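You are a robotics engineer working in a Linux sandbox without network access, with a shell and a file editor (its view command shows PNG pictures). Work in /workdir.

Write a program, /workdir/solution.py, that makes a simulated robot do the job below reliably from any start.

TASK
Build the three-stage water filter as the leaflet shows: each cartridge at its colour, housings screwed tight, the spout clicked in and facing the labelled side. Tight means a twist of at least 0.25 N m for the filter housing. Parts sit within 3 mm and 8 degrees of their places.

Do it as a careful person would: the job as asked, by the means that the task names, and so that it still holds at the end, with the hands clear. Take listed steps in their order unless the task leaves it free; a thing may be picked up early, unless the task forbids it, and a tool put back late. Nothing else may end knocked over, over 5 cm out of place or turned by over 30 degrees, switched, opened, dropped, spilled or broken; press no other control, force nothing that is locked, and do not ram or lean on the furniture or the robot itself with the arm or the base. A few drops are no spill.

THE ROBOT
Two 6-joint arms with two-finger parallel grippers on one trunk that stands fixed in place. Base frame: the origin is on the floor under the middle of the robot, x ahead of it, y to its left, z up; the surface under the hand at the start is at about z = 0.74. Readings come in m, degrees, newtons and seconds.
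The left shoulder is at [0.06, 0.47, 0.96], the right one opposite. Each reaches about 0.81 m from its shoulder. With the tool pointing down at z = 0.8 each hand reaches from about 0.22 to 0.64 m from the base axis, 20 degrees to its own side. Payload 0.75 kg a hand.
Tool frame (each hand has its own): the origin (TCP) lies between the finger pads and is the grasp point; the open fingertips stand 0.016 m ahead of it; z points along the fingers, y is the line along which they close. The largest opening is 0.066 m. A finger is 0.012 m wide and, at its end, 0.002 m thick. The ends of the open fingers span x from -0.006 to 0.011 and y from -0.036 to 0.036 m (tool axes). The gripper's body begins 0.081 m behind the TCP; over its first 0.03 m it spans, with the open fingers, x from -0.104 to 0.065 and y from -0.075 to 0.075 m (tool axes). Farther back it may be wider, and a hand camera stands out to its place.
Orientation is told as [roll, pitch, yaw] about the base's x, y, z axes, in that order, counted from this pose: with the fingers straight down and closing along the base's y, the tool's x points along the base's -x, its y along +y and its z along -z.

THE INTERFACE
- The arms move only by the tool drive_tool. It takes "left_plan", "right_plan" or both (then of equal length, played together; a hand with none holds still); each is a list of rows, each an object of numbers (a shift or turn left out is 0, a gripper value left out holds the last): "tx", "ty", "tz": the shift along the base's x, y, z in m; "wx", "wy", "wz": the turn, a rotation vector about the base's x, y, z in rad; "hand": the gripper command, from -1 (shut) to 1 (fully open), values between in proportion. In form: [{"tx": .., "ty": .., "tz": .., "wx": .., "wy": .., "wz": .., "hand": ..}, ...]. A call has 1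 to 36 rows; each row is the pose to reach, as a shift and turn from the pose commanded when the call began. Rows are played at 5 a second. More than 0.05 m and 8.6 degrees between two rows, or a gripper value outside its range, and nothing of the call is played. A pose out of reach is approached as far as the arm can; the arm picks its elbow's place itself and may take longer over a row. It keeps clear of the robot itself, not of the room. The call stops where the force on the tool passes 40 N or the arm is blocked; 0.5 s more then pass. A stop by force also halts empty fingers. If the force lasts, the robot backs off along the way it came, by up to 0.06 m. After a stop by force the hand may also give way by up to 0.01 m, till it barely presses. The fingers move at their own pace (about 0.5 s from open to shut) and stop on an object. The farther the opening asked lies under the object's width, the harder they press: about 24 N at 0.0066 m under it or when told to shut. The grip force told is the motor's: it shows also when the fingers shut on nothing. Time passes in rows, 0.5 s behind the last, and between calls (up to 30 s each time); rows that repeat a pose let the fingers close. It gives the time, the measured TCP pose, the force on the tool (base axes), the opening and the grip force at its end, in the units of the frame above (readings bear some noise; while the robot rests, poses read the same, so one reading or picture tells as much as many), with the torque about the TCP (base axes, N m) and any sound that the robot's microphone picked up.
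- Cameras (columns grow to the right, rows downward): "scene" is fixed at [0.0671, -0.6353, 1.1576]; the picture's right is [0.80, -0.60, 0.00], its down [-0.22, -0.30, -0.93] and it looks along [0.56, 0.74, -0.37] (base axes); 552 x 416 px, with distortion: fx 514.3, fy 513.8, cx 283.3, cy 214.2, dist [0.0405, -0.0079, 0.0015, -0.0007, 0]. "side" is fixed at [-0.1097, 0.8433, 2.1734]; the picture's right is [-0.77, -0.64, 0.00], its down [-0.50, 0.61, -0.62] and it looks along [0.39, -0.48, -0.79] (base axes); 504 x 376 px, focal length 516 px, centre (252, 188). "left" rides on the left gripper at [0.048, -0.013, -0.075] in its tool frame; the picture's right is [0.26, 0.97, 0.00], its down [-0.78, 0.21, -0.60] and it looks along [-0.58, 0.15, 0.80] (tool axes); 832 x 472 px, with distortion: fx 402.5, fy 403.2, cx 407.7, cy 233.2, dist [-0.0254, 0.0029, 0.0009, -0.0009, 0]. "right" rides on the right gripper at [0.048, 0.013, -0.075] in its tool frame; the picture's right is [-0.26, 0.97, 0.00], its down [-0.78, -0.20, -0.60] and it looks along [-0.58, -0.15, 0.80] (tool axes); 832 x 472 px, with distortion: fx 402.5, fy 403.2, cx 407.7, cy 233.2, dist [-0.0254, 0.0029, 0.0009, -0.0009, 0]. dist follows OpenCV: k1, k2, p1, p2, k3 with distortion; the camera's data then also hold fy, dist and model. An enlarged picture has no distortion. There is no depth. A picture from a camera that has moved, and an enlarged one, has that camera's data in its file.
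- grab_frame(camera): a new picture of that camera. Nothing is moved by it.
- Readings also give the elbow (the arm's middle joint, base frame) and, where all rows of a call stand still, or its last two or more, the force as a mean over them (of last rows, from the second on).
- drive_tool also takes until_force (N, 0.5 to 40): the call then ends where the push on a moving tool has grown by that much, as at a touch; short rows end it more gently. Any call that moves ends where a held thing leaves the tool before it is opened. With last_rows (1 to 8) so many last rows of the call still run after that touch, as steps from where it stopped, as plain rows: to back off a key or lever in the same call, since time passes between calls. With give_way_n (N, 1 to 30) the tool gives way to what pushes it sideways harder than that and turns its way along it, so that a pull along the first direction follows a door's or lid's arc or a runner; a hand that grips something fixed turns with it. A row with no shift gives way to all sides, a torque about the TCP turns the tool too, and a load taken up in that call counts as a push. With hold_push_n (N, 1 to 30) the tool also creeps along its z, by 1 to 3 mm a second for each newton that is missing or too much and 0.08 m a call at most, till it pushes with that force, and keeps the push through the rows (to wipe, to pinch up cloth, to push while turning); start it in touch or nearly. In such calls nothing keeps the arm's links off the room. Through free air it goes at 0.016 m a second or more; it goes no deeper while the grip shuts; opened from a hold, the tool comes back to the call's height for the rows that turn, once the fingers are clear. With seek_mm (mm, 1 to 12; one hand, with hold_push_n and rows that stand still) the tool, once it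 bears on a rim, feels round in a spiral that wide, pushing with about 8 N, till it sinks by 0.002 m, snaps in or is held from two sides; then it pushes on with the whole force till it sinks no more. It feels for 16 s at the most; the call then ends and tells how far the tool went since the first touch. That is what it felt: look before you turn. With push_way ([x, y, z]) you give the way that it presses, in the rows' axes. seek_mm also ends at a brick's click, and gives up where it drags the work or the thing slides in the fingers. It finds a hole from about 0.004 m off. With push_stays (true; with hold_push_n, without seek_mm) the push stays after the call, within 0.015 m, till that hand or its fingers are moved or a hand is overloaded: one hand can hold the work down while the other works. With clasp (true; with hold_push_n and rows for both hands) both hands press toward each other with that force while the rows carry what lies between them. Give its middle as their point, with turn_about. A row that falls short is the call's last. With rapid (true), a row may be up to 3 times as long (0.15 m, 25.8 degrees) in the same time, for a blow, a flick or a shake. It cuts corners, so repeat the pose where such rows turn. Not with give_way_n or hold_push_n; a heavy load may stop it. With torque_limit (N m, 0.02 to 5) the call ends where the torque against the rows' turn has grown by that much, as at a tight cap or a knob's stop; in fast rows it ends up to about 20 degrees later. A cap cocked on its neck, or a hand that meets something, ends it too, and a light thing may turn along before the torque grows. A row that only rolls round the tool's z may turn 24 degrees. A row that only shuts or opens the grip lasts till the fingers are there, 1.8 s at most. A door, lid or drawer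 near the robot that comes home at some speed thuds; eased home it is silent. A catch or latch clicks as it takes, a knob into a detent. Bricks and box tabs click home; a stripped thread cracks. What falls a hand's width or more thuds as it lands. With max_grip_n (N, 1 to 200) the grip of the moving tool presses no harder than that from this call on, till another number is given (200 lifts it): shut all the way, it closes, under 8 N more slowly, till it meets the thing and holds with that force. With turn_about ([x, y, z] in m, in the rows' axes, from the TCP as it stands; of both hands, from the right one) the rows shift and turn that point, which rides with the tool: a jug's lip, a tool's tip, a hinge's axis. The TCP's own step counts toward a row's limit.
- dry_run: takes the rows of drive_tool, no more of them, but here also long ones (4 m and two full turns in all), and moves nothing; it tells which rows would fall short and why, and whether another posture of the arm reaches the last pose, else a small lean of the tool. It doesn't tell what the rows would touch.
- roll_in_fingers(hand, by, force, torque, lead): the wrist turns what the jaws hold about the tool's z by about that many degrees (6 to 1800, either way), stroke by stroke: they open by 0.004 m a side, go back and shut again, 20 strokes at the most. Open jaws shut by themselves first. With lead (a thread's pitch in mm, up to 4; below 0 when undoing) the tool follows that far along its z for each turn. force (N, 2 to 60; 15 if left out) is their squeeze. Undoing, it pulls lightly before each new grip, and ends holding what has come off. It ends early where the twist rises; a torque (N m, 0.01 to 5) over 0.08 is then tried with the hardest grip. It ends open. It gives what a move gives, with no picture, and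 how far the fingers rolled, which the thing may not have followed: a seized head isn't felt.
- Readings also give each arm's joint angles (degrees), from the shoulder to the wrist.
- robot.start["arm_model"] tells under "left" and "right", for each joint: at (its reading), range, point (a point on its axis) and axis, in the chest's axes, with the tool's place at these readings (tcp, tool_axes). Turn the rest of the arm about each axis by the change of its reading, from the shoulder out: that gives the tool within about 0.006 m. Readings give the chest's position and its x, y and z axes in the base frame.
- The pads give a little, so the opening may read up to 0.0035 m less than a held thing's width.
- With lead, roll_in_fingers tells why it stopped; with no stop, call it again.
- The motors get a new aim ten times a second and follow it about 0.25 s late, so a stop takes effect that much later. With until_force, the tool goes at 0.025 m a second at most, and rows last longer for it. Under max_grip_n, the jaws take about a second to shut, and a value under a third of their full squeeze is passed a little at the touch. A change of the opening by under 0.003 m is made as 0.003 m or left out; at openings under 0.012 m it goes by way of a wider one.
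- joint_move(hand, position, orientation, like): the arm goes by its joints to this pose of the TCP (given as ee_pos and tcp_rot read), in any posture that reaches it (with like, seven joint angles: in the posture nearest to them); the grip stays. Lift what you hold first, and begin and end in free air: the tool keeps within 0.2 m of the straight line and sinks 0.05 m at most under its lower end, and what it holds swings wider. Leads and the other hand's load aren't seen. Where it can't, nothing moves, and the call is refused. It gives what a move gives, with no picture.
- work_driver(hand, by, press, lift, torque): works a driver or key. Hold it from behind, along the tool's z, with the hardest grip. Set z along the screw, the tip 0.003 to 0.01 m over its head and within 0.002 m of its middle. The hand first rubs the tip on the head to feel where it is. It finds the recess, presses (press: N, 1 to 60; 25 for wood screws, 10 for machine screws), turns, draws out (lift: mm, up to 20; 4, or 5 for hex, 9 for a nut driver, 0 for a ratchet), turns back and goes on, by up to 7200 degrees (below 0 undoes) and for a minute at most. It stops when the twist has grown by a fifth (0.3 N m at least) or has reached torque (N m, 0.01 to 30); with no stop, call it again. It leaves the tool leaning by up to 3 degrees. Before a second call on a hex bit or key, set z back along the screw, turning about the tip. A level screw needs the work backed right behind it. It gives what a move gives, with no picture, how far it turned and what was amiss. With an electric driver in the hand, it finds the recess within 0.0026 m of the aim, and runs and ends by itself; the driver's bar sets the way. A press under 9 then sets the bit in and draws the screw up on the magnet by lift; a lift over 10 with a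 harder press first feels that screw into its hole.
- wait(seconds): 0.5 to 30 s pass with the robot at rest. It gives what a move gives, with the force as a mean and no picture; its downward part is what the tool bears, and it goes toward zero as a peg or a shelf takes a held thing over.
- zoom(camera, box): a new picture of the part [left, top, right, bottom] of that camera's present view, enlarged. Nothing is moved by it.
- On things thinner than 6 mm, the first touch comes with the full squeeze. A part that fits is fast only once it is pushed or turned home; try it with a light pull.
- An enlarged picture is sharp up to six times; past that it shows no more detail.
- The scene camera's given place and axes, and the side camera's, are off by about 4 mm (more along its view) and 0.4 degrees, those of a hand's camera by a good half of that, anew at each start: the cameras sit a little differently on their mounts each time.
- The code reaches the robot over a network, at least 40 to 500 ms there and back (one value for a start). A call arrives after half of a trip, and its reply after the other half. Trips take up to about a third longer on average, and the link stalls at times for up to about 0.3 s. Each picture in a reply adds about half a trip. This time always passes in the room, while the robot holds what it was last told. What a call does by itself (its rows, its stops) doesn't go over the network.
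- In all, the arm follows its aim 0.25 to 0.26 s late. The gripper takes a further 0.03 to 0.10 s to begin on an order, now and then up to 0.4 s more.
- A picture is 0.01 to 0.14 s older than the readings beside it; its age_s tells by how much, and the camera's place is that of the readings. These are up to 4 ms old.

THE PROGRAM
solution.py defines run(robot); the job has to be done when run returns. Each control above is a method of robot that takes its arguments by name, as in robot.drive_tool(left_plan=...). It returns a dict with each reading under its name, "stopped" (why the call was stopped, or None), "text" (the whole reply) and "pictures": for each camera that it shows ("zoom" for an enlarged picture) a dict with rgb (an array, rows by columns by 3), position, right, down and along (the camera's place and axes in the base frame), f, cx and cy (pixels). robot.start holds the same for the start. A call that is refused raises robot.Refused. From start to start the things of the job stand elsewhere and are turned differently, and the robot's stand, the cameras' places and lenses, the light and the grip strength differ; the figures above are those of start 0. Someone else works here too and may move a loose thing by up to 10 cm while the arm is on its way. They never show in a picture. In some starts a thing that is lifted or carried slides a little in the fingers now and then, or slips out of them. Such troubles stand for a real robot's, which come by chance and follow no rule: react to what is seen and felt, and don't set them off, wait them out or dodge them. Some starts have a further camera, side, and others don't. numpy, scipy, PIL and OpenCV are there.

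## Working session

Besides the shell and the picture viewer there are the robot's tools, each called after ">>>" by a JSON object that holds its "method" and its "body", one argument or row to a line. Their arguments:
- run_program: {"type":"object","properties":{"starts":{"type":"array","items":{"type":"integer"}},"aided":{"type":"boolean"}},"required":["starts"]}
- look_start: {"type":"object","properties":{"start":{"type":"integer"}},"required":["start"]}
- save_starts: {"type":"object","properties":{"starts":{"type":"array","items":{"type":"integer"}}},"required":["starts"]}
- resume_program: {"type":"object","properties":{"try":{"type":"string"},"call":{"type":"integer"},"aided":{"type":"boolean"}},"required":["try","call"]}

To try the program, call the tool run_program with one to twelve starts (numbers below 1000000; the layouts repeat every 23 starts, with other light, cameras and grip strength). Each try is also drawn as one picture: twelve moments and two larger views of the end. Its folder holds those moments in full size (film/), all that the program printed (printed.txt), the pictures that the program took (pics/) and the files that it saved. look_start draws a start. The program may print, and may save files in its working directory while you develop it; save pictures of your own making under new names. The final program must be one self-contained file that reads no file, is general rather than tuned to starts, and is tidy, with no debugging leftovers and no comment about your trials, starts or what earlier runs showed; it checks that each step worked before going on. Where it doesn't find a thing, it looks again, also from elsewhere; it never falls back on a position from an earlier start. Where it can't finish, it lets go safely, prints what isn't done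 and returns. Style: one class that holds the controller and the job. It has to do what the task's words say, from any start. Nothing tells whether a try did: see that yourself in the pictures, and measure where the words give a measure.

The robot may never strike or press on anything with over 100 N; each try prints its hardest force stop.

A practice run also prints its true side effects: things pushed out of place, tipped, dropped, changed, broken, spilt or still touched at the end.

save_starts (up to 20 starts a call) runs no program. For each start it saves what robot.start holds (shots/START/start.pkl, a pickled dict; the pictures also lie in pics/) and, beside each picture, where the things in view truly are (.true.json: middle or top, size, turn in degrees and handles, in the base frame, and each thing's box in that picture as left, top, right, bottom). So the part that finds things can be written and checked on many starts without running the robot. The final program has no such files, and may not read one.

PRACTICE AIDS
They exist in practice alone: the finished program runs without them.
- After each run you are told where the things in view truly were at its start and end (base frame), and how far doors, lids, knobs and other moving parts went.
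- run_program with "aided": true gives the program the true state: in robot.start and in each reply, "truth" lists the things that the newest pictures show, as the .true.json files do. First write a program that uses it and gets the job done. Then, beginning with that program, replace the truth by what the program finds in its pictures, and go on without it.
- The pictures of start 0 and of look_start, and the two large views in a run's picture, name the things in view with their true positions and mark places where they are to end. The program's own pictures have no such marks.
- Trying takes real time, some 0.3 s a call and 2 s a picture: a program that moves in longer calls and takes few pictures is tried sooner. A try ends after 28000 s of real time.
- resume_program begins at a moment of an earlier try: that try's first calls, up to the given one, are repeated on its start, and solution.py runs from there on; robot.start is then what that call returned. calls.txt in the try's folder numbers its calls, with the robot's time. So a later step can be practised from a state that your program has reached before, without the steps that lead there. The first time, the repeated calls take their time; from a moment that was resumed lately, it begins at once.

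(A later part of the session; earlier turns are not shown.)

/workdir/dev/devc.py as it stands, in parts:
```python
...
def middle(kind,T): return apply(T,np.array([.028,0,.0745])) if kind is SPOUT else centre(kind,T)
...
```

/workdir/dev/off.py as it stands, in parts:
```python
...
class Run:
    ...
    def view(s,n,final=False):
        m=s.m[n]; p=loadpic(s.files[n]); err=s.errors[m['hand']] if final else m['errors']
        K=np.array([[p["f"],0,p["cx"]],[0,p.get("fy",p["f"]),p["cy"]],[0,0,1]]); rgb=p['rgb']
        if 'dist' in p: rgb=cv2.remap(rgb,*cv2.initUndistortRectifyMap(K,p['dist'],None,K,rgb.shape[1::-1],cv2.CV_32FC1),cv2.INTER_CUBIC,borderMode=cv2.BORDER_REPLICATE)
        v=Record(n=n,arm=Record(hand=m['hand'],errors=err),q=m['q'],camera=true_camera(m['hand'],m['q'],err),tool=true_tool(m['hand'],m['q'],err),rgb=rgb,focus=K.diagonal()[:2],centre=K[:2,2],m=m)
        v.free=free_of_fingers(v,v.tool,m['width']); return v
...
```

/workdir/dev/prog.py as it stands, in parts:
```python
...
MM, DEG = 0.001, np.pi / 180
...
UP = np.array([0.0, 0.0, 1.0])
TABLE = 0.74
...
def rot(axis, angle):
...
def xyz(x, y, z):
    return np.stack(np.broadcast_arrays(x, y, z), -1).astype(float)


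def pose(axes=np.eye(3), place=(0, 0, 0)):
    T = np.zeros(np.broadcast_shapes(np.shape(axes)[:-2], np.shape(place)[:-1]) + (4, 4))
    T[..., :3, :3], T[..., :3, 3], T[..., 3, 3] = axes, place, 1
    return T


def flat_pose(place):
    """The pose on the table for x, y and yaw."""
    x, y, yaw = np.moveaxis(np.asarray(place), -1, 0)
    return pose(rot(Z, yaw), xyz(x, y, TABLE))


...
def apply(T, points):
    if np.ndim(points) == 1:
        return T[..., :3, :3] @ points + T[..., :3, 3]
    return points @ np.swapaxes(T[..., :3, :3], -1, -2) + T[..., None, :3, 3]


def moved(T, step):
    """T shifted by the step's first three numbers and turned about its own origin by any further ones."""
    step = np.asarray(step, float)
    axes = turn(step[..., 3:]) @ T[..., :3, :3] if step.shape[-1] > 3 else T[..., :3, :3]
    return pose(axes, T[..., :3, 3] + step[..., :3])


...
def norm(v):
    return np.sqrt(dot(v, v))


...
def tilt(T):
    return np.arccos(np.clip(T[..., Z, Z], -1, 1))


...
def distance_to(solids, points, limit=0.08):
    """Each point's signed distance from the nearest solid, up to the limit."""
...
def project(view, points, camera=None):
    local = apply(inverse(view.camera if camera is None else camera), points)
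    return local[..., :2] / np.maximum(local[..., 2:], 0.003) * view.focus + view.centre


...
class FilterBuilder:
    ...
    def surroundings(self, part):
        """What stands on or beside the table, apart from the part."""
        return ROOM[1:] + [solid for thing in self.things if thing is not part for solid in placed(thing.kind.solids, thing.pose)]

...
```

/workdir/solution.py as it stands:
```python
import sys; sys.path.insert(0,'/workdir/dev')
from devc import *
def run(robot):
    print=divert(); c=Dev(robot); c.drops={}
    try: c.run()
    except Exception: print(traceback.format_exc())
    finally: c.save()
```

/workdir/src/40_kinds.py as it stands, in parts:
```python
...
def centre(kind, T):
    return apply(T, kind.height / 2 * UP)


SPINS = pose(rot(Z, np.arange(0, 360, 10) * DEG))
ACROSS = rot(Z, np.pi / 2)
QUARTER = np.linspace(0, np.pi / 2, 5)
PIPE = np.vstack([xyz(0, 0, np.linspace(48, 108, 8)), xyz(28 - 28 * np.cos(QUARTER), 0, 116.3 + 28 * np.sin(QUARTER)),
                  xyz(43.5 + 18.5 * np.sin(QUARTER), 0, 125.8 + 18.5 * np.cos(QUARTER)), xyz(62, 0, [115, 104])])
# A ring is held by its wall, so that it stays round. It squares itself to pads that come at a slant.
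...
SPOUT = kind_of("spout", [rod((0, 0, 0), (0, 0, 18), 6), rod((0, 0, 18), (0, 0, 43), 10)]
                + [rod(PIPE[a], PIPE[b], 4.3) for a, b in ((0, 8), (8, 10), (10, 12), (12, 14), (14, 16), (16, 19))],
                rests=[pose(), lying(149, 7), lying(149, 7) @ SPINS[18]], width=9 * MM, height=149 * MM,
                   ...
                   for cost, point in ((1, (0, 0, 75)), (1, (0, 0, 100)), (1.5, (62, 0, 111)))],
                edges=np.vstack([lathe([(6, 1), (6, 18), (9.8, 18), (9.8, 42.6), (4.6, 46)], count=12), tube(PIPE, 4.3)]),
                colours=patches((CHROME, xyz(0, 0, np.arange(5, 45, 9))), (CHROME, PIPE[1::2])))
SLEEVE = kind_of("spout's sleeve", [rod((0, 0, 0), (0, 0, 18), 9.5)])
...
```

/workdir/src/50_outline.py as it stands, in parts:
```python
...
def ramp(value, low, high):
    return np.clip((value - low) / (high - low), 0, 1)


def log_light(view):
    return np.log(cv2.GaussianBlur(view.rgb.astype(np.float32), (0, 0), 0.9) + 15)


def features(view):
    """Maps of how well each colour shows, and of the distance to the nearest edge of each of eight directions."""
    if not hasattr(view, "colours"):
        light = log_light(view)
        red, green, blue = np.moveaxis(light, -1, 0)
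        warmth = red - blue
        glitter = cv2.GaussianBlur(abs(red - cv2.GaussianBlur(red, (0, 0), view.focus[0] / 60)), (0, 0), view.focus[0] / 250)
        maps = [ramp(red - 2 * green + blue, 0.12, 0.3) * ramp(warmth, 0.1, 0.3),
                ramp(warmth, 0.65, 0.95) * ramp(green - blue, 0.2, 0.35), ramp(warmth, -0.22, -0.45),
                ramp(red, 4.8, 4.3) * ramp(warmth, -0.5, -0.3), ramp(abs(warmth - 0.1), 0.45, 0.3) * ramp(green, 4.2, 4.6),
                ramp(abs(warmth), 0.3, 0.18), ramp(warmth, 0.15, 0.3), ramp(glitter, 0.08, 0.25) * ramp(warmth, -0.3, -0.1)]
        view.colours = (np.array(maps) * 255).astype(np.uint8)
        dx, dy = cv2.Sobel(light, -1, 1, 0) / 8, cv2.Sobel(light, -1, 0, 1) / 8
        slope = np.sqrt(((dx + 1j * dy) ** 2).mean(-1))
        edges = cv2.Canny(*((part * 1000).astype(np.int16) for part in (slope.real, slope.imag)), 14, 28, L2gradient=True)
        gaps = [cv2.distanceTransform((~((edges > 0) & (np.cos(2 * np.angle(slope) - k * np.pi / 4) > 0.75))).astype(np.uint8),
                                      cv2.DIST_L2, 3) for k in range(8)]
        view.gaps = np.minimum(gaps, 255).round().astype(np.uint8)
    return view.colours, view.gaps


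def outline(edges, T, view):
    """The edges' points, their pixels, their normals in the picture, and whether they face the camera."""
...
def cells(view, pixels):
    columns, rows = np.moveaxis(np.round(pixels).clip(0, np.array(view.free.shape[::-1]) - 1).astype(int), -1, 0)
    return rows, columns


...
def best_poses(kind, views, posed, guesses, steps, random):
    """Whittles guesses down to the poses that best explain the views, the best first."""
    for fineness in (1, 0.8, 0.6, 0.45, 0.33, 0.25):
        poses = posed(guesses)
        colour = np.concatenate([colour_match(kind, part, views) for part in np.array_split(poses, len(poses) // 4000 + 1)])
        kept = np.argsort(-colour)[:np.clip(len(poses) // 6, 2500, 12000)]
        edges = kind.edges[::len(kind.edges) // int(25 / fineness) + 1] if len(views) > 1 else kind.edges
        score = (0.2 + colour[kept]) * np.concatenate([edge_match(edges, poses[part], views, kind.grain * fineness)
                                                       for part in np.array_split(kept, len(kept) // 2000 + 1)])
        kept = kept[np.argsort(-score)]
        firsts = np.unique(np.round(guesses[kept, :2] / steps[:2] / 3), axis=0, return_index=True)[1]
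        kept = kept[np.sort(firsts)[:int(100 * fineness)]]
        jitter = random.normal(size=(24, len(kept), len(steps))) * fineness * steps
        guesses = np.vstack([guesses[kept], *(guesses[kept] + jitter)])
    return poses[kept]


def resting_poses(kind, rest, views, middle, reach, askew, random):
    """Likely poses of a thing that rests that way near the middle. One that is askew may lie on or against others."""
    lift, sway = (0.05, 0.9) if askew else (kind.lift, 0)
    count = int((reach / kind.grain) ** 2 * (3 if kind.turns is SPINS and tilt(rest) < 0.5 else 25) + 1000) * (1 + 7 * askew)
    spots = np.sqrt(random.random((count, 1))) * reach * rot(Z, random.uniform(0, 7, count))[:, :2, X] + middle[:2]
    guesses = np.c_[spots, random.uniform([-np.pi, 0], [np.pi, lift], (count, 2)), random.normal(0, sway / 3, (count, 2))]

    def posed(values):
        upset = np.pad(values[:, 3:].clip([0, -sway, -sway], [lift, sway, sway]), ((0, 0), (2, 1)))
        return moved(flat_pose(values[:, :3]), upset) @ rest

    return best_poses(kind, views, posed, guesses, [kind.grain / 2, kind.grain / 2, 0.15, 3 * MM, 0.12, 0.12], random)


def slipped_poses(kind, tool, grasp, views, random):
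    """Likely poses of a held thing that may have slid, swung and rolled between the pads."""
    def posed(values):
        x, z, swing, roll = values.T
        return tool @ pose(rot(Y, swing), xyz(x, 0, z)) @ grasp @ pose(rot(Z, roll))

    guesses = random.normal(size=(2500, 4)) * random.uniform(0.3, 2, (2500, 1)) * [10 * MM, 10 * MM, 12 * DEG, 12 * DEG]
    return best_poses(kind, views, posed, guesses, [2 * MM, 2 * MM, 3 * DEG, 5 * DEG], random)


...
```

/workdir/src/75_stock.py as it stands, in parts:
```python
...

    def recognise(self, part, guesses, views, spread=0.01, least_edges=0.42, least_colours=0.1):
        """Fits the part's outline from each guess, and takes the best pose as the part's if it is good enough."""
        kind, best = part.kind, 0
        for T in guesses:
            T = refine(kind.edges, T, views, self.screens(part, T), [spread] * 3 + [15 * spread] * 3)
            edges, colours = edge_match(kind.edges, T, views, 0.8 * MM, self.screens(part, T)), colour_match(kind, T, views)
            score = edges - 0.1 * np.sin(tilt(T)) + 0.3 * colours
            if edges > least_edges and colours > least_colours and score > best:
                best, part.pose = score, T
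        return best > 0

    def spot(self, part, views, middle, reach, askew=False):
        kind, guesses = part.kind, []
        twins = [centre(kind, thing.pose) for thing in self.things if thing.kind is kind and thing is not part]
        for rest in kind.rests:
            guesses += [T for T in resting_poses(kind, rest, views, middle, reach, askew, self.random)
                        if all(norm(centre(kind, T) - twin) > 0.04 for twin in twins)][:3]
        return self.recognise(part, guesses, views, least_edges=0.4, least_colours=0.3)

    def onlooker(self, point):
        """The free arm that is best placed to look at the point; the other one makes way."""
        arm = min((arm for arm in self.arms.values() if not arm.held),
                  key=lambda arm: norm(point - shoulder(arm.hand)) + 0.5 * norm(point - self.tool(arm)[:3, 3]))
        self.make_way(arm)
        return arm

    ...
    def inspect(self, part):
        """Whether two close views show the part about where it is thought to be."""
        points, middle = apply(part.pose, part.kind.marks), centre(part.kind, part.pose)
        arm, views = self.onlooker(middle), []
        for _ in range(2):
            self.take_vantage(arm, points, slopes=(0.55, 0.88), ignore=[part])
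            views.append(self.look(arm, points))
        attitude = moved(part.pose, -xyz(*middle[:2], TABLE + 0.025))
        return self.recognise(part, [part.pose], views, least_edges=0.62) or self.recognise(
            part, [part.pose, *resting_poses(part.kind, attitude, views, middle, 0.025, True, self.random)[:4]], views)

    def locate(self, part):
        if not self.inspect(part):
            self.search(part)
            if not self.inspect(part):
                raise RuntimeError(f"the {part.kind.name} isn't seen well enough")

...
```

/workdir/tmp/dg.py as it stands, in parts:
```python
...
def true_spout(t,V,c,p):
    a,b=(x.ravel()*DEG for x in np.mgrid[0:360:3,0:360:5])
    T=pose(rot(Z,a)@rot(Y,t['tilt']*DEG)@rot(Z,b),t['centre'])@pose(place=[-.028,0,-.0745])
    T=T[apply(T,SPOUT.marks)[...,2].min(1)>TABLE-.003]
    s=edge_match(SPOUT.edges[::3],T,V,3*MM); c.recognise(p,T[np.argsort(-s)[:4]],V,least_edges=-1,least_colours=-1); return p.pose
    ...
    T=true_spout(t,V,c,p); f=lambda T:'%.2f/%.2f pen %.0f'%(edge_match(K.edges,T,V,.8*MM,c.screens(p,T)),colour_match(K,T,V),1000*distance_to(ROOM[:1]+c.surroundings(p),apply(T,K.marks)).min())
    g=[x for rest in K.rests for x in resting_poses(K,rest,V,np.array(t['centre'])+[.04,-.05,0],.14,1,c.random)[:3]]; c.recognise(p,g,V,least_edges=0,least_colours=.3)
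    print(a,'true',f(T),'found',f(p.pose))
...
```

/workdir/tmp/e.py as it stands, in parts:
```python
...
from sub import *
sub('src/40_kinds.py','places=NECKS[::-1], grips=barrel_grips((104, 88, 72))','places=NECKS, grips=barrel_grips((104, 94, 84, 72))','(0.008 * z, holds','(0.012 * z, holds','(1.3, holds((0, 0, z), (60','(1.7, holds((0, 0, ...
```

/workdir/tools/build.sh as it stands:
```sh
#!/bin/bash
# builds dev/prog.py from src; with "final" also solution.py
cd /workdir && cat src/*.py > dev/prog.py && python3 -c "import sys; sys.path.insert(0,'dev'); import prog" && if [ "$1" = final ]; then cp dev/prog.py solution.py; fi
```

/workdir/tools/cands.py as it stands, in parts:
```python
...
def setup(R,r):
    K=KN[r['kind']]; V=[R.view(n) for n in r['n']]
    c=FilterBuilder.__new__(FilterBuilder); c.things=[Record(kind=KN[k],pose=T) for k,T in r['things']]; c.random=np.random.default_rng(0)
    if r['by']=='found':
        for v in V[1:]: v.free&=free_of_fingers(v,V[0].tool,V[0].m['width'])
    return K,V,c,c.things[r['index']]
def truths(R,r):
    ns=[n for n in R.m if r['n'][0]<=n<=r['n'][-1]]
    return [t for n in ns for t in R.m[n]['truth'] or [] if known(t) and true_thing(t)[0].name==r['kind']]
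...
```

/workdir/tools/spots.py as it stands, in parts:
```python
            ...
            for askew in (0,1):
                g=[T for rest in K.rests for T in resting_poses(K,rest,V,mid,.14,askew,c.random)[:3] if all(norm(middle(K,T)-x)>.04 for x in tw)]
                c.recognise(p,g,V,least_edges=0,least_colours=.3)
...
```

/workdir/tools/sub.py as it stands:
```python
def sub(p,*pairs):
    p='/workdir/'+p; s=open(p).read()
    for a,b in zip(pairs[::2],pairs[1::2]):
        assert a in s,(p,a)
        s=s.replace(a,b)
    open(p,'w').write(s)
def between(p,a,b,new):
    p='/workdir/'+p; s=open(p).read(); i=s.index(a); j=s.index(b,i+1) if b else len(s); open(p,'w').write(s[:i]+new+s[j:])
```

View /workdir/tmp/a.png

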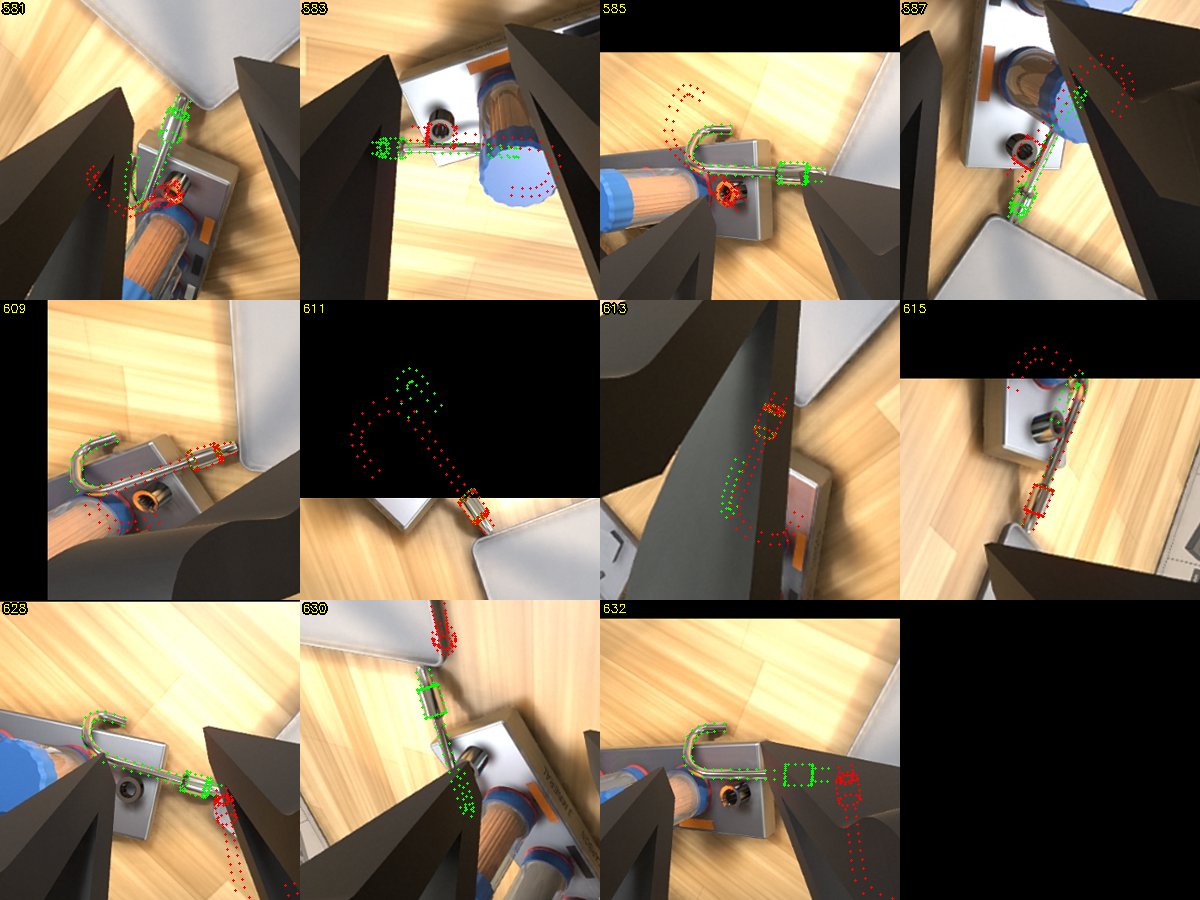

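```bash
cd /workdir && cat > tmp/ch.py <<'EOF'
import sys; sys.path[:0]=['/workdir/tools','/workdir/tmp']
from dg import *
D=[]
for a in '027_start1:516 027_start1:587 027_start1:615 027_start1:632 027_start1:520 027_start1:541 027_start3:639 027_start3:647 027_start3:691 027_start3:651 027_start7:654 027_start7:670 027_start2:605 027_start5:838 028_start5:597 028_start1:595'.split():
    name,n=a.split(':'); R=Run(name); r=[r for r in R.recs if r['n'][-1]<=int(n)+3 and r['kind']=='spout' and len(r['n'])>1][-1]; K,V,c,p=setup(R,r); t=truths(R,r)[-1]
    T=true_spout(t,V,c,p); rg=np.random.default_rng(0)
    G=flat_pose(np.c_[t['centre'][:2]+rg.uniform(-.12,.12,(3000,2)),rg.uniform(0,7,3000)])@pose(place=xyz(0,0,rg.uniform(0,.03,3000)))@K.rests[1]
    P=apply(np.vstack([T[None],moved(T,rg.normal(0,.0015,(10,3))),G]),K.colours[:,:3]); F=[]
    for v in V:
        L=log_light(v); red,green,blue=np.moveaxis(L,-1,0); s=v.focus[0]/400
        gr=np.hypot(cv2.Sobel(green,-1,1,0),cv2.Sobel(green,-1,0,1))/8*s
        rr,cc=cells(v,project(v,P)); F.append([m[rr,cc] for m in (v.free,cv2.GaussianBlur(red-blue,(0,0),s),cv2.GaussianBlur(green,(0,0),s*1.5),cv2.GaussianBlur(np.minimum(gr,.06),(0,0),2*s))])
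    F=np.array(F); D.append(F); ok=F[:,0,0]>0
    print(a,'warm',np.percentile(F[:,1,0][ok],[10,50,90]),'lum',np.percentile(F[:,2,0][ok],[10,90]),'grad',np.percentile(F[:,3,0][ok]*100,[10,50]),'| rnd warm',np.percentile(F[:,1,11:][F[:,0,11:]>0],[50,75]),'grad',np.percentile(F[:,3,11:][F[:,0,11:]>0]*100,[50,85]))
for nm,f in dict(a=lambda w,l,g:ramp(abs(w-.1),.35,.2)*ramp(g,.015,.04),b=lambda w,l,g:ramp(abs(w-.15),.45,.25)*ramp(g,.02,.045),c=lambda w,l,g:ramp(w,-.25,-.05)*ramp(g,.02,.045),d=lambda w,l,g:ramp(abs(w-.2),.4,.25)*ramp(g,.01,.03)).items():
    o=[]
    for F in D:
        s=(f(F[:,1],F[:,2],F[:,3])*F[:,0]).sum((0,2))/(F[:,0].sum((0,2))+4.5); o.append('%.0f:%d'%(100*s[1:11].mean(),(s[11:]>s[1:11].mean()).sum()))
    print(nm,*o)
EOF
python3 tmp/ch.py | sed 's/  */ /g'
```

```text
027_start1:516 warm [0.08 0.16 0.34] lum [4.53 5.03] grad [4.01 5.59] | rnd warm [0.53 0.59] grad [1.75 4.6 ]
027_start1:587 warm [-0.35 0.12 0.26] lum [4.83 5.25] grad [3.95 5.05] | rnd warm [0.28 0.51] grad [1.65 4.92]
027_start1:615 warm [0.08 0.19 0.38] lum [4.67 5.23] grad [4.38 5.18] | rnd warm [0.39 0.53] grad [1.43 4.89]
027_start1:632 warm [0.11 0.18 0.53] lum [4.74 5.23] grad [4.24 5. ] | rnd warm [0.32 0.51] grad [1.29 4.44]
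027_start1:520 warm [0.04 0.18 0.44] lum [4.18 5.04] grad [3.96 5.45] | rnd warm [0.52 0.57] grad [2.2 4.91]
027_start1:541 warm [0.06 0.21 0.31] lum [4.1 5.2] grad [5.08 5.65] | rnd warm [0.45 0.54] grad [2.7 5.37]
027_start3:639 warm [0.14 0.2 0.38] lum [3.83 4.68] grad [4.04 5.57] | rnd warm [0.23 0.46] grad [2.65 5.32]
027_start3:647 warm [0.09 0.26 0.42] lum [3.98 4.8 ] grad [4.3 5.48] | rnd warm [0.22 0.46] grad [1.59 5.01]
027_start3:691 warm [0.17 0.26 0.35] lum [4.05 4.71] grad [3.87 5.55] | rnd warm [0.27 0.46] grad [1.96 5.25]
027_start3:651 warm [0.03 0.16 0.34] lum [3.66 5.05] grad [4.19 5.66] | rnd warm [0.26 0.49] grad [3.66 5.36]
027_start7:654 warm [0.06 0.1 0.17] lum [4.63 4.96] grad [3.14 5.06] | rnd warm [-0.02 0.46] grad [0.87 3.15]
027_start7:670 warm [0.04 0.13 0.24] lum [4.52 5.01] grad [3.93 5.38] | rnd warm [-0.04 0.1 ] grad [1.13 4.64]
027_start2:605 warm [-0.04 0.13 0.5 ] lum [4.74 5.19] grad [2.65 3.87] | rnd warm [-0.03 -0.02] grad [0.58 3.66]
027_start5:838 warm [0.08 0.16 0.4 ] lum [4.65 5.15] grad [2.95 3.72] | rnd warm [0.08 0.28] grad [0.61 3.92]
028_start5:597 warm [0.06 0.13 0.46] lum [4.81 5.12] grad [1.38 4.35] | rnd warm [0.1 0.46] grad [1.01 4.05]
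028_start1:595 warm [-0.02 0.13 0.57] lum [4.45 5.08] grad [1.9 3.84] | rnd warm [0.03 0.46] grad [0.87 3.73]
a 68:0 68:0 71:0 67:0 70:0 74:0 69:0 60:1 74:0 67:0 79:0 82:0 54:1 63:0 52:3 51:5
b 75:0 69:1 74:0 72:0 74:0 79:0 77:0 75:0 84:0 73:0 76:0 80:0 55:0 63:0 52:3 50:2
c 79:0 73:3 83:0 83:0 77:0 84:0 79:1 80:0 87:0 75:0 76:0 80:0 61:0 66:0 60:1 60:1
d 78:0 70:7 77:0 75:0 77:0 80:0 81:0 79:0 88:0 76:0 86:0 85:0 70:0 77:0 66:2 65:3
```

```bash
cd /workdir && python3 - <<'EOF'
import sys; sys.path.insert(0,'tools')
from sub import *
between('src/50_outline.py','        glitter = ','        edges = cv2.Canny','''        dx, dy = cv2.Sobel(light, -1, 1, 0) / 8, cv2.Sobel(light, -1, 0, 1) / 8
        slope, zoom = np.sqrt(((dx + 1j * dy) ** 2).mean(-1)), view.focus[0] / 400
        glitter = cv2.GaussianBlur(np.minimum(abs(slope) * zoom, 0.06), (0, 0), 2 * zoom)
        maps = [ramp(red - 2 * green + blue, 0.12, 0.3) * ramp(warmth, 0.1, 0.3),
                ramp(warmth, 0.65, 0.95) * ramp(green - blue, 0.2, 0.35), ramp(warmth, -0.22, -0.45),
                ramp(red, 4.8, 4.3) * ramp(warmth, -0.5, -0.3), ramp(abs(warmth - 0.1), 0.45, 0.3) * ramp(green, 4.2, 4.6),
                ramp(abs(warmth), 0.3, 0.18), ramp(warmth, 0.15, 0.3),
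                ramp(abs(warmth - 0.12), 0.4, 0.22) * ramp(glitter, 0.015, 0.04)]
        view.colours = (np.array(maps) * 255).astype(np.uint8)
''')
between('src/50_outline.py','def resting_poses','def slipped_poses','''def sunk(kind, poses, ground):
    """How far a thing at each pose would have to rise to lie on top of the table and of those solids."""
    grid = xyz(*np.mgrid[0.15:0.8:0.004, -0.65:0.65:0.004], 0)
    heights = np.full(grid.shape[:2], TABLE + 0.16)
    for _ in range(25):
        heights = np.maximum(heights - distance_to(ground, grid + heights[..., None] * UP).clip(0), TABLE)
    marks = apply(poses, kind.marks[::len(kind.marks) // 70 * 2 + 1])
    cells = np.round((marks - grid[0, 0])[..., :2] / 0.004).astype(int).clip(0, np.array(heights.shape) - 1)
    return (heights[cells[..., X], cells[..., Y]] - marks[..., Z]).max(-1)


def resting_poses(kind, rest, views, middle, reach, ground, random):
    """Likely poses of a thing that rests that way near the middle. Given a ground of solids, it may lie askew on them."""
    lift, sway = (0.06, 1.2) if ground else (kind.lift, 0)

    def posed(values):
        upset = np.pad(values[:, 3:].clip([-sway, -sway, -sway], [lift, sway, sway]), ((0, 0), (2, 1)))
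        return moved(flat_pose(values[:, :3]), upset) @ rest

    count = int((reach / kind.grain) ** 2 * (3 if kind.turns is SPINS and tilt(rest) < 0.5 else 25) + 1000) * (4 if ground else 1)
    spots = np.sqrt(random.random((count, 1))) * reach * rot(Z, random.uniform(0, 7, count))[:, :2, X] + middle[:2]
    guesses = np.c_[spots, random.uniform([-np.pi, 0], [np.pi, lift], (count, 2)), random.laplace(0, sway / 5, (count, 2))]
    if ground:
        guesses[count // 4:, 3] += sunk(kind, posed(guesses[count // 4:]), ground)
    return best_poses(kind, views, posed, guesses, [kind.grain / 2, kind.grain / 2, 0.15, 3 * MM, 0.12, 0.12], random)


''')
sub('src/40_kinds.py','(4.6, 46)], count=12)','(4.6, 46)], count=8)',
'''QUARTER = np.linspace(0, np.pi / 2, 5)
PIPE = np.vstack([xyz(0, 0, np.linspace(48, 108, 8)),''','''QUARTER = np.linspace(0, np.pi / 2, 7)
PIPE = np.vstack([xyz(0, 0, np.linspace(48, 110, 10)),''','xyz(62, 0, [115, 104])])','xyz(62, 0, [118, 111, 104])])',
'((0, 8), (8, 10), (10, 12), (12, 14), (14, 16), (16, 19))','((0, 10), (10, 13), (13, 16), (16, 18), (18, 22), (22, 26))','PIPE[1::2]','PIPE[1::3]')
between('src/75_stock.py','    def spot','    def onlooker','''    def spot(self, part, views, middle, reach, askew=False):
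        kind, guesses = part.kind, [part.pose]
        twins = [centre(kind, thing.pose) for thing in self.things if thing.kind is kind and thing is not part]
        ground = self.surroundings(part) if askew and kind.lift else None
        for rest in kind.rests:
            guesses += [T for T in resting_poses(kind, rest, views, middle, reach, ground, self.random)
                        if all(norm(centre(kind, T) - twin) > 0.04 for twin in twins)][:3]
        return self.recognise(part, guesses, views, least_colours=0.3)

''')
between('src/75_stock.py','        attitude = ','\n    def locate','''        return self.recognise(part, [part.pose], views, least_edges=0.62) or self.spot(part, views, middle, 0.04, askew=True)
''')
sub('src/75_stock.py','least_edges=0.42, least_colours=0.1','least_edges=0.38, least_colours=0.1')
sub('tools/spots.py','.14,askew,c.random','.14,c.surroundings(p) if askew else None,c.random')
sub('tmp/dg.py','.14,1,c.random','.14,c.surroundings(p),c.random')
EOF
tools/build.sh; export OMP_NUM_THREADS=1; t() { python3 tools/spots.py spout 7 027_start1 & python3 tools/spots.py spout 6 027_start3 027_start7; wait; }; t
```

```text
027_start3 639:28/38(83),32/75+ 647:36/66(20),34/66(9) 691:33/63(85),39/84+ 700:40/61(22),31/71(44) cpu 43
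027_start7 654:49/85+,49/78(48) cpu 53
027_start1 579:15/74(52),35/73+ 587:25/50(93),35/68(32) 596:18/68(77),31/73(42) 615:35/45(66),40/79(55) 632:26/64(92),30/77(99) 640:25/63(47),43/74(43) 649:20/39(94),30/45(71) cpu 78
```

```bash
cd /workdir && python3 - <<'EOF'
import sys; sys.path.insert(0,'tools')
from sub import *
between('src/50_outline.py','    lift, sway = (0.06','def slipped_poses','''    low, high, sway = (-0.05, 0.06, 0.25) if ground else (0, kind.lift, 0)

    def posed(values):
        lift, pitch, roll, slide = values[:, 3:].T
        return (flat_pose(values[:, :3]) @ pose(rot(X, sway * pitch), xyz(0, 0, lift.clip(low, high) + rest[Z, 3]))
                @ pose(rot(Y, sway * roll), xyz(0, sway * slide, 0)) @ moved(rest, -rest[Z, 3] * UP))

    count = int((reach / kind.grain) ** 2 * (3 if kind.turns is SPINS and tilt(rest) < 0.5 else 25) + 1000) * (5 if ground else 1)
    spots = np.sqrt(random.random((count, 1))) * reach * rot(Z, random.uniform(0, 7, count))[:, :2, X] + middle[:2]
    guesses = np.c_[spots, random.uniform([-np.pi, 0], [np.pi, high], (count, 2)), random.laplace(0, [1, 1.5, 0], (count, 3))]
    if ground:
        guesses[count // 4:, 3] += sunk(kind, posed(guesses[count // 4:]), ground)
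    return best_poses(kind, views, posed, guesses, [kind.grain / 2, kind.grain / 2, 0.1, 3 * MM, 0.35, 0.8, 0.02], random)


''')
sub('src/50_outline.py','(1, 0.8, 0.6, 0.45, 0.33, 0.25)','np.geomspace(0.8, 0.22, 12)','jitter = random.normal(size=(24, len(kept), len(steps))) * fineness * steps','jitter = random.normal(size=(30, len(kept), len(steps))) ** 3 * 0.6 * fineness * steps',
'int(100 * fineness)','int(130 * fineness)')
EOF
tools/build.sh; export OMP_NUM_THREADS=1; t() { python3 tools/spots.py spout 7 027_start1 & python3 tools/spots.py spout 6 027_start3 027_start7; wait; }; t
```

```text
027_start3 639:27/60(59),45/76(45) 647:32/66(20),37/80+ 691:33/64(85),41/84+ 700:42/64(19),38/74+ cpu 67
027_start7 654:46/86+,53/83(35) cpu 84
027_start1 579:16/73(52),48/77+ 587:26/47(94),54/74+ 596:19/64(80),52/80+ 615:47/36(82),44/77(48) 632:33/69(95),56/40(99) 640:26/69(46),46/77+ 649:18/41(98),29/66(68) cpu 133
```

```bash
cd /workdir && ls . src tools dev runs && wc -l src/*.py dev/*.py && cat tools/build.sh
```

```text
.:
dev
pics
runs
shots
solution.py
src
start0
tmp
tools

dev:
__pycache__
core.py
core_v1.py
devc.py
devsol.py
exp.py
fake.py
kin.py
off.py
prog.py
showlog.py
vis.py

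runs:
002_start0
003_start0
004_start2
005_start2
006_start14
006_start4
006_start8
007_start14
008_start14
009_start14
010_start14
011_start14
012_start14
013_start14
014_start14
015_start14
016_start14
017_start0
017_start12
017_start4
018_start0
018_start12
018_start4
019_start0
019_start4
019_start7
019_start9
020_start4
021_start4
022_start4
023_start4
024_start8
025_start17
025_start4
026_start1
026_start2
026_start3
026_start5
026_start6
026_start7
027_start1
027_start2
027_start3
027_start5
027_start6
027_start7
028_start1
028_start5
028_start7

src:
10_geometry.py
20_arm.py
30_dots.py
40_kinds.py
50_outline.py
55_slide.py
60_motion.py
70_looking.py
75_stock.py
80_base.py
85_parts.py
90_job.py

tools:
brief.sh
build.sh
calls.py
cands.py
fake.sh
feats.py
feats2.py
foot.py
mont.py
out.sh
recs.py
recs2.py
spots.py
stock.py
sub.py
truth.py
   161 src/10_geometry.py
   107 src/20_arm.py
   124 src/30_dots.py
   123 src/40_kinds.py
   183 src/50_outline.py
    39 src/55_slide.py
   182 src/60_motion.py
   142 src/70_looking.py
    95 src/75_stock.py
    68 src/80_base.py
   256 src/85_parts.py
    89 src/90_job.py
   453 dev/core.py
   453 dev/core_v1.py
   113 dev/devc.py
     7 dev/devsol.py
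    42 dev/exp.py
    57 dev/fake.py
   119 dev/kin.py
    43 dev/off.py
  1569 dev/prog.py
     9 dev/showlog.py
    64 dev/vis.py
  4498 total
#!/bin/bash
# builds dev/prog.py from src; with "final" also solution.py
cd /workdir && cat src/*.py > dev/prog.py && python3 -c "import sys; sys.path.insert(0,'dev'); import prog" && if [ "$1" = final ]; then cp dev/prog.py solution.py; fi
```

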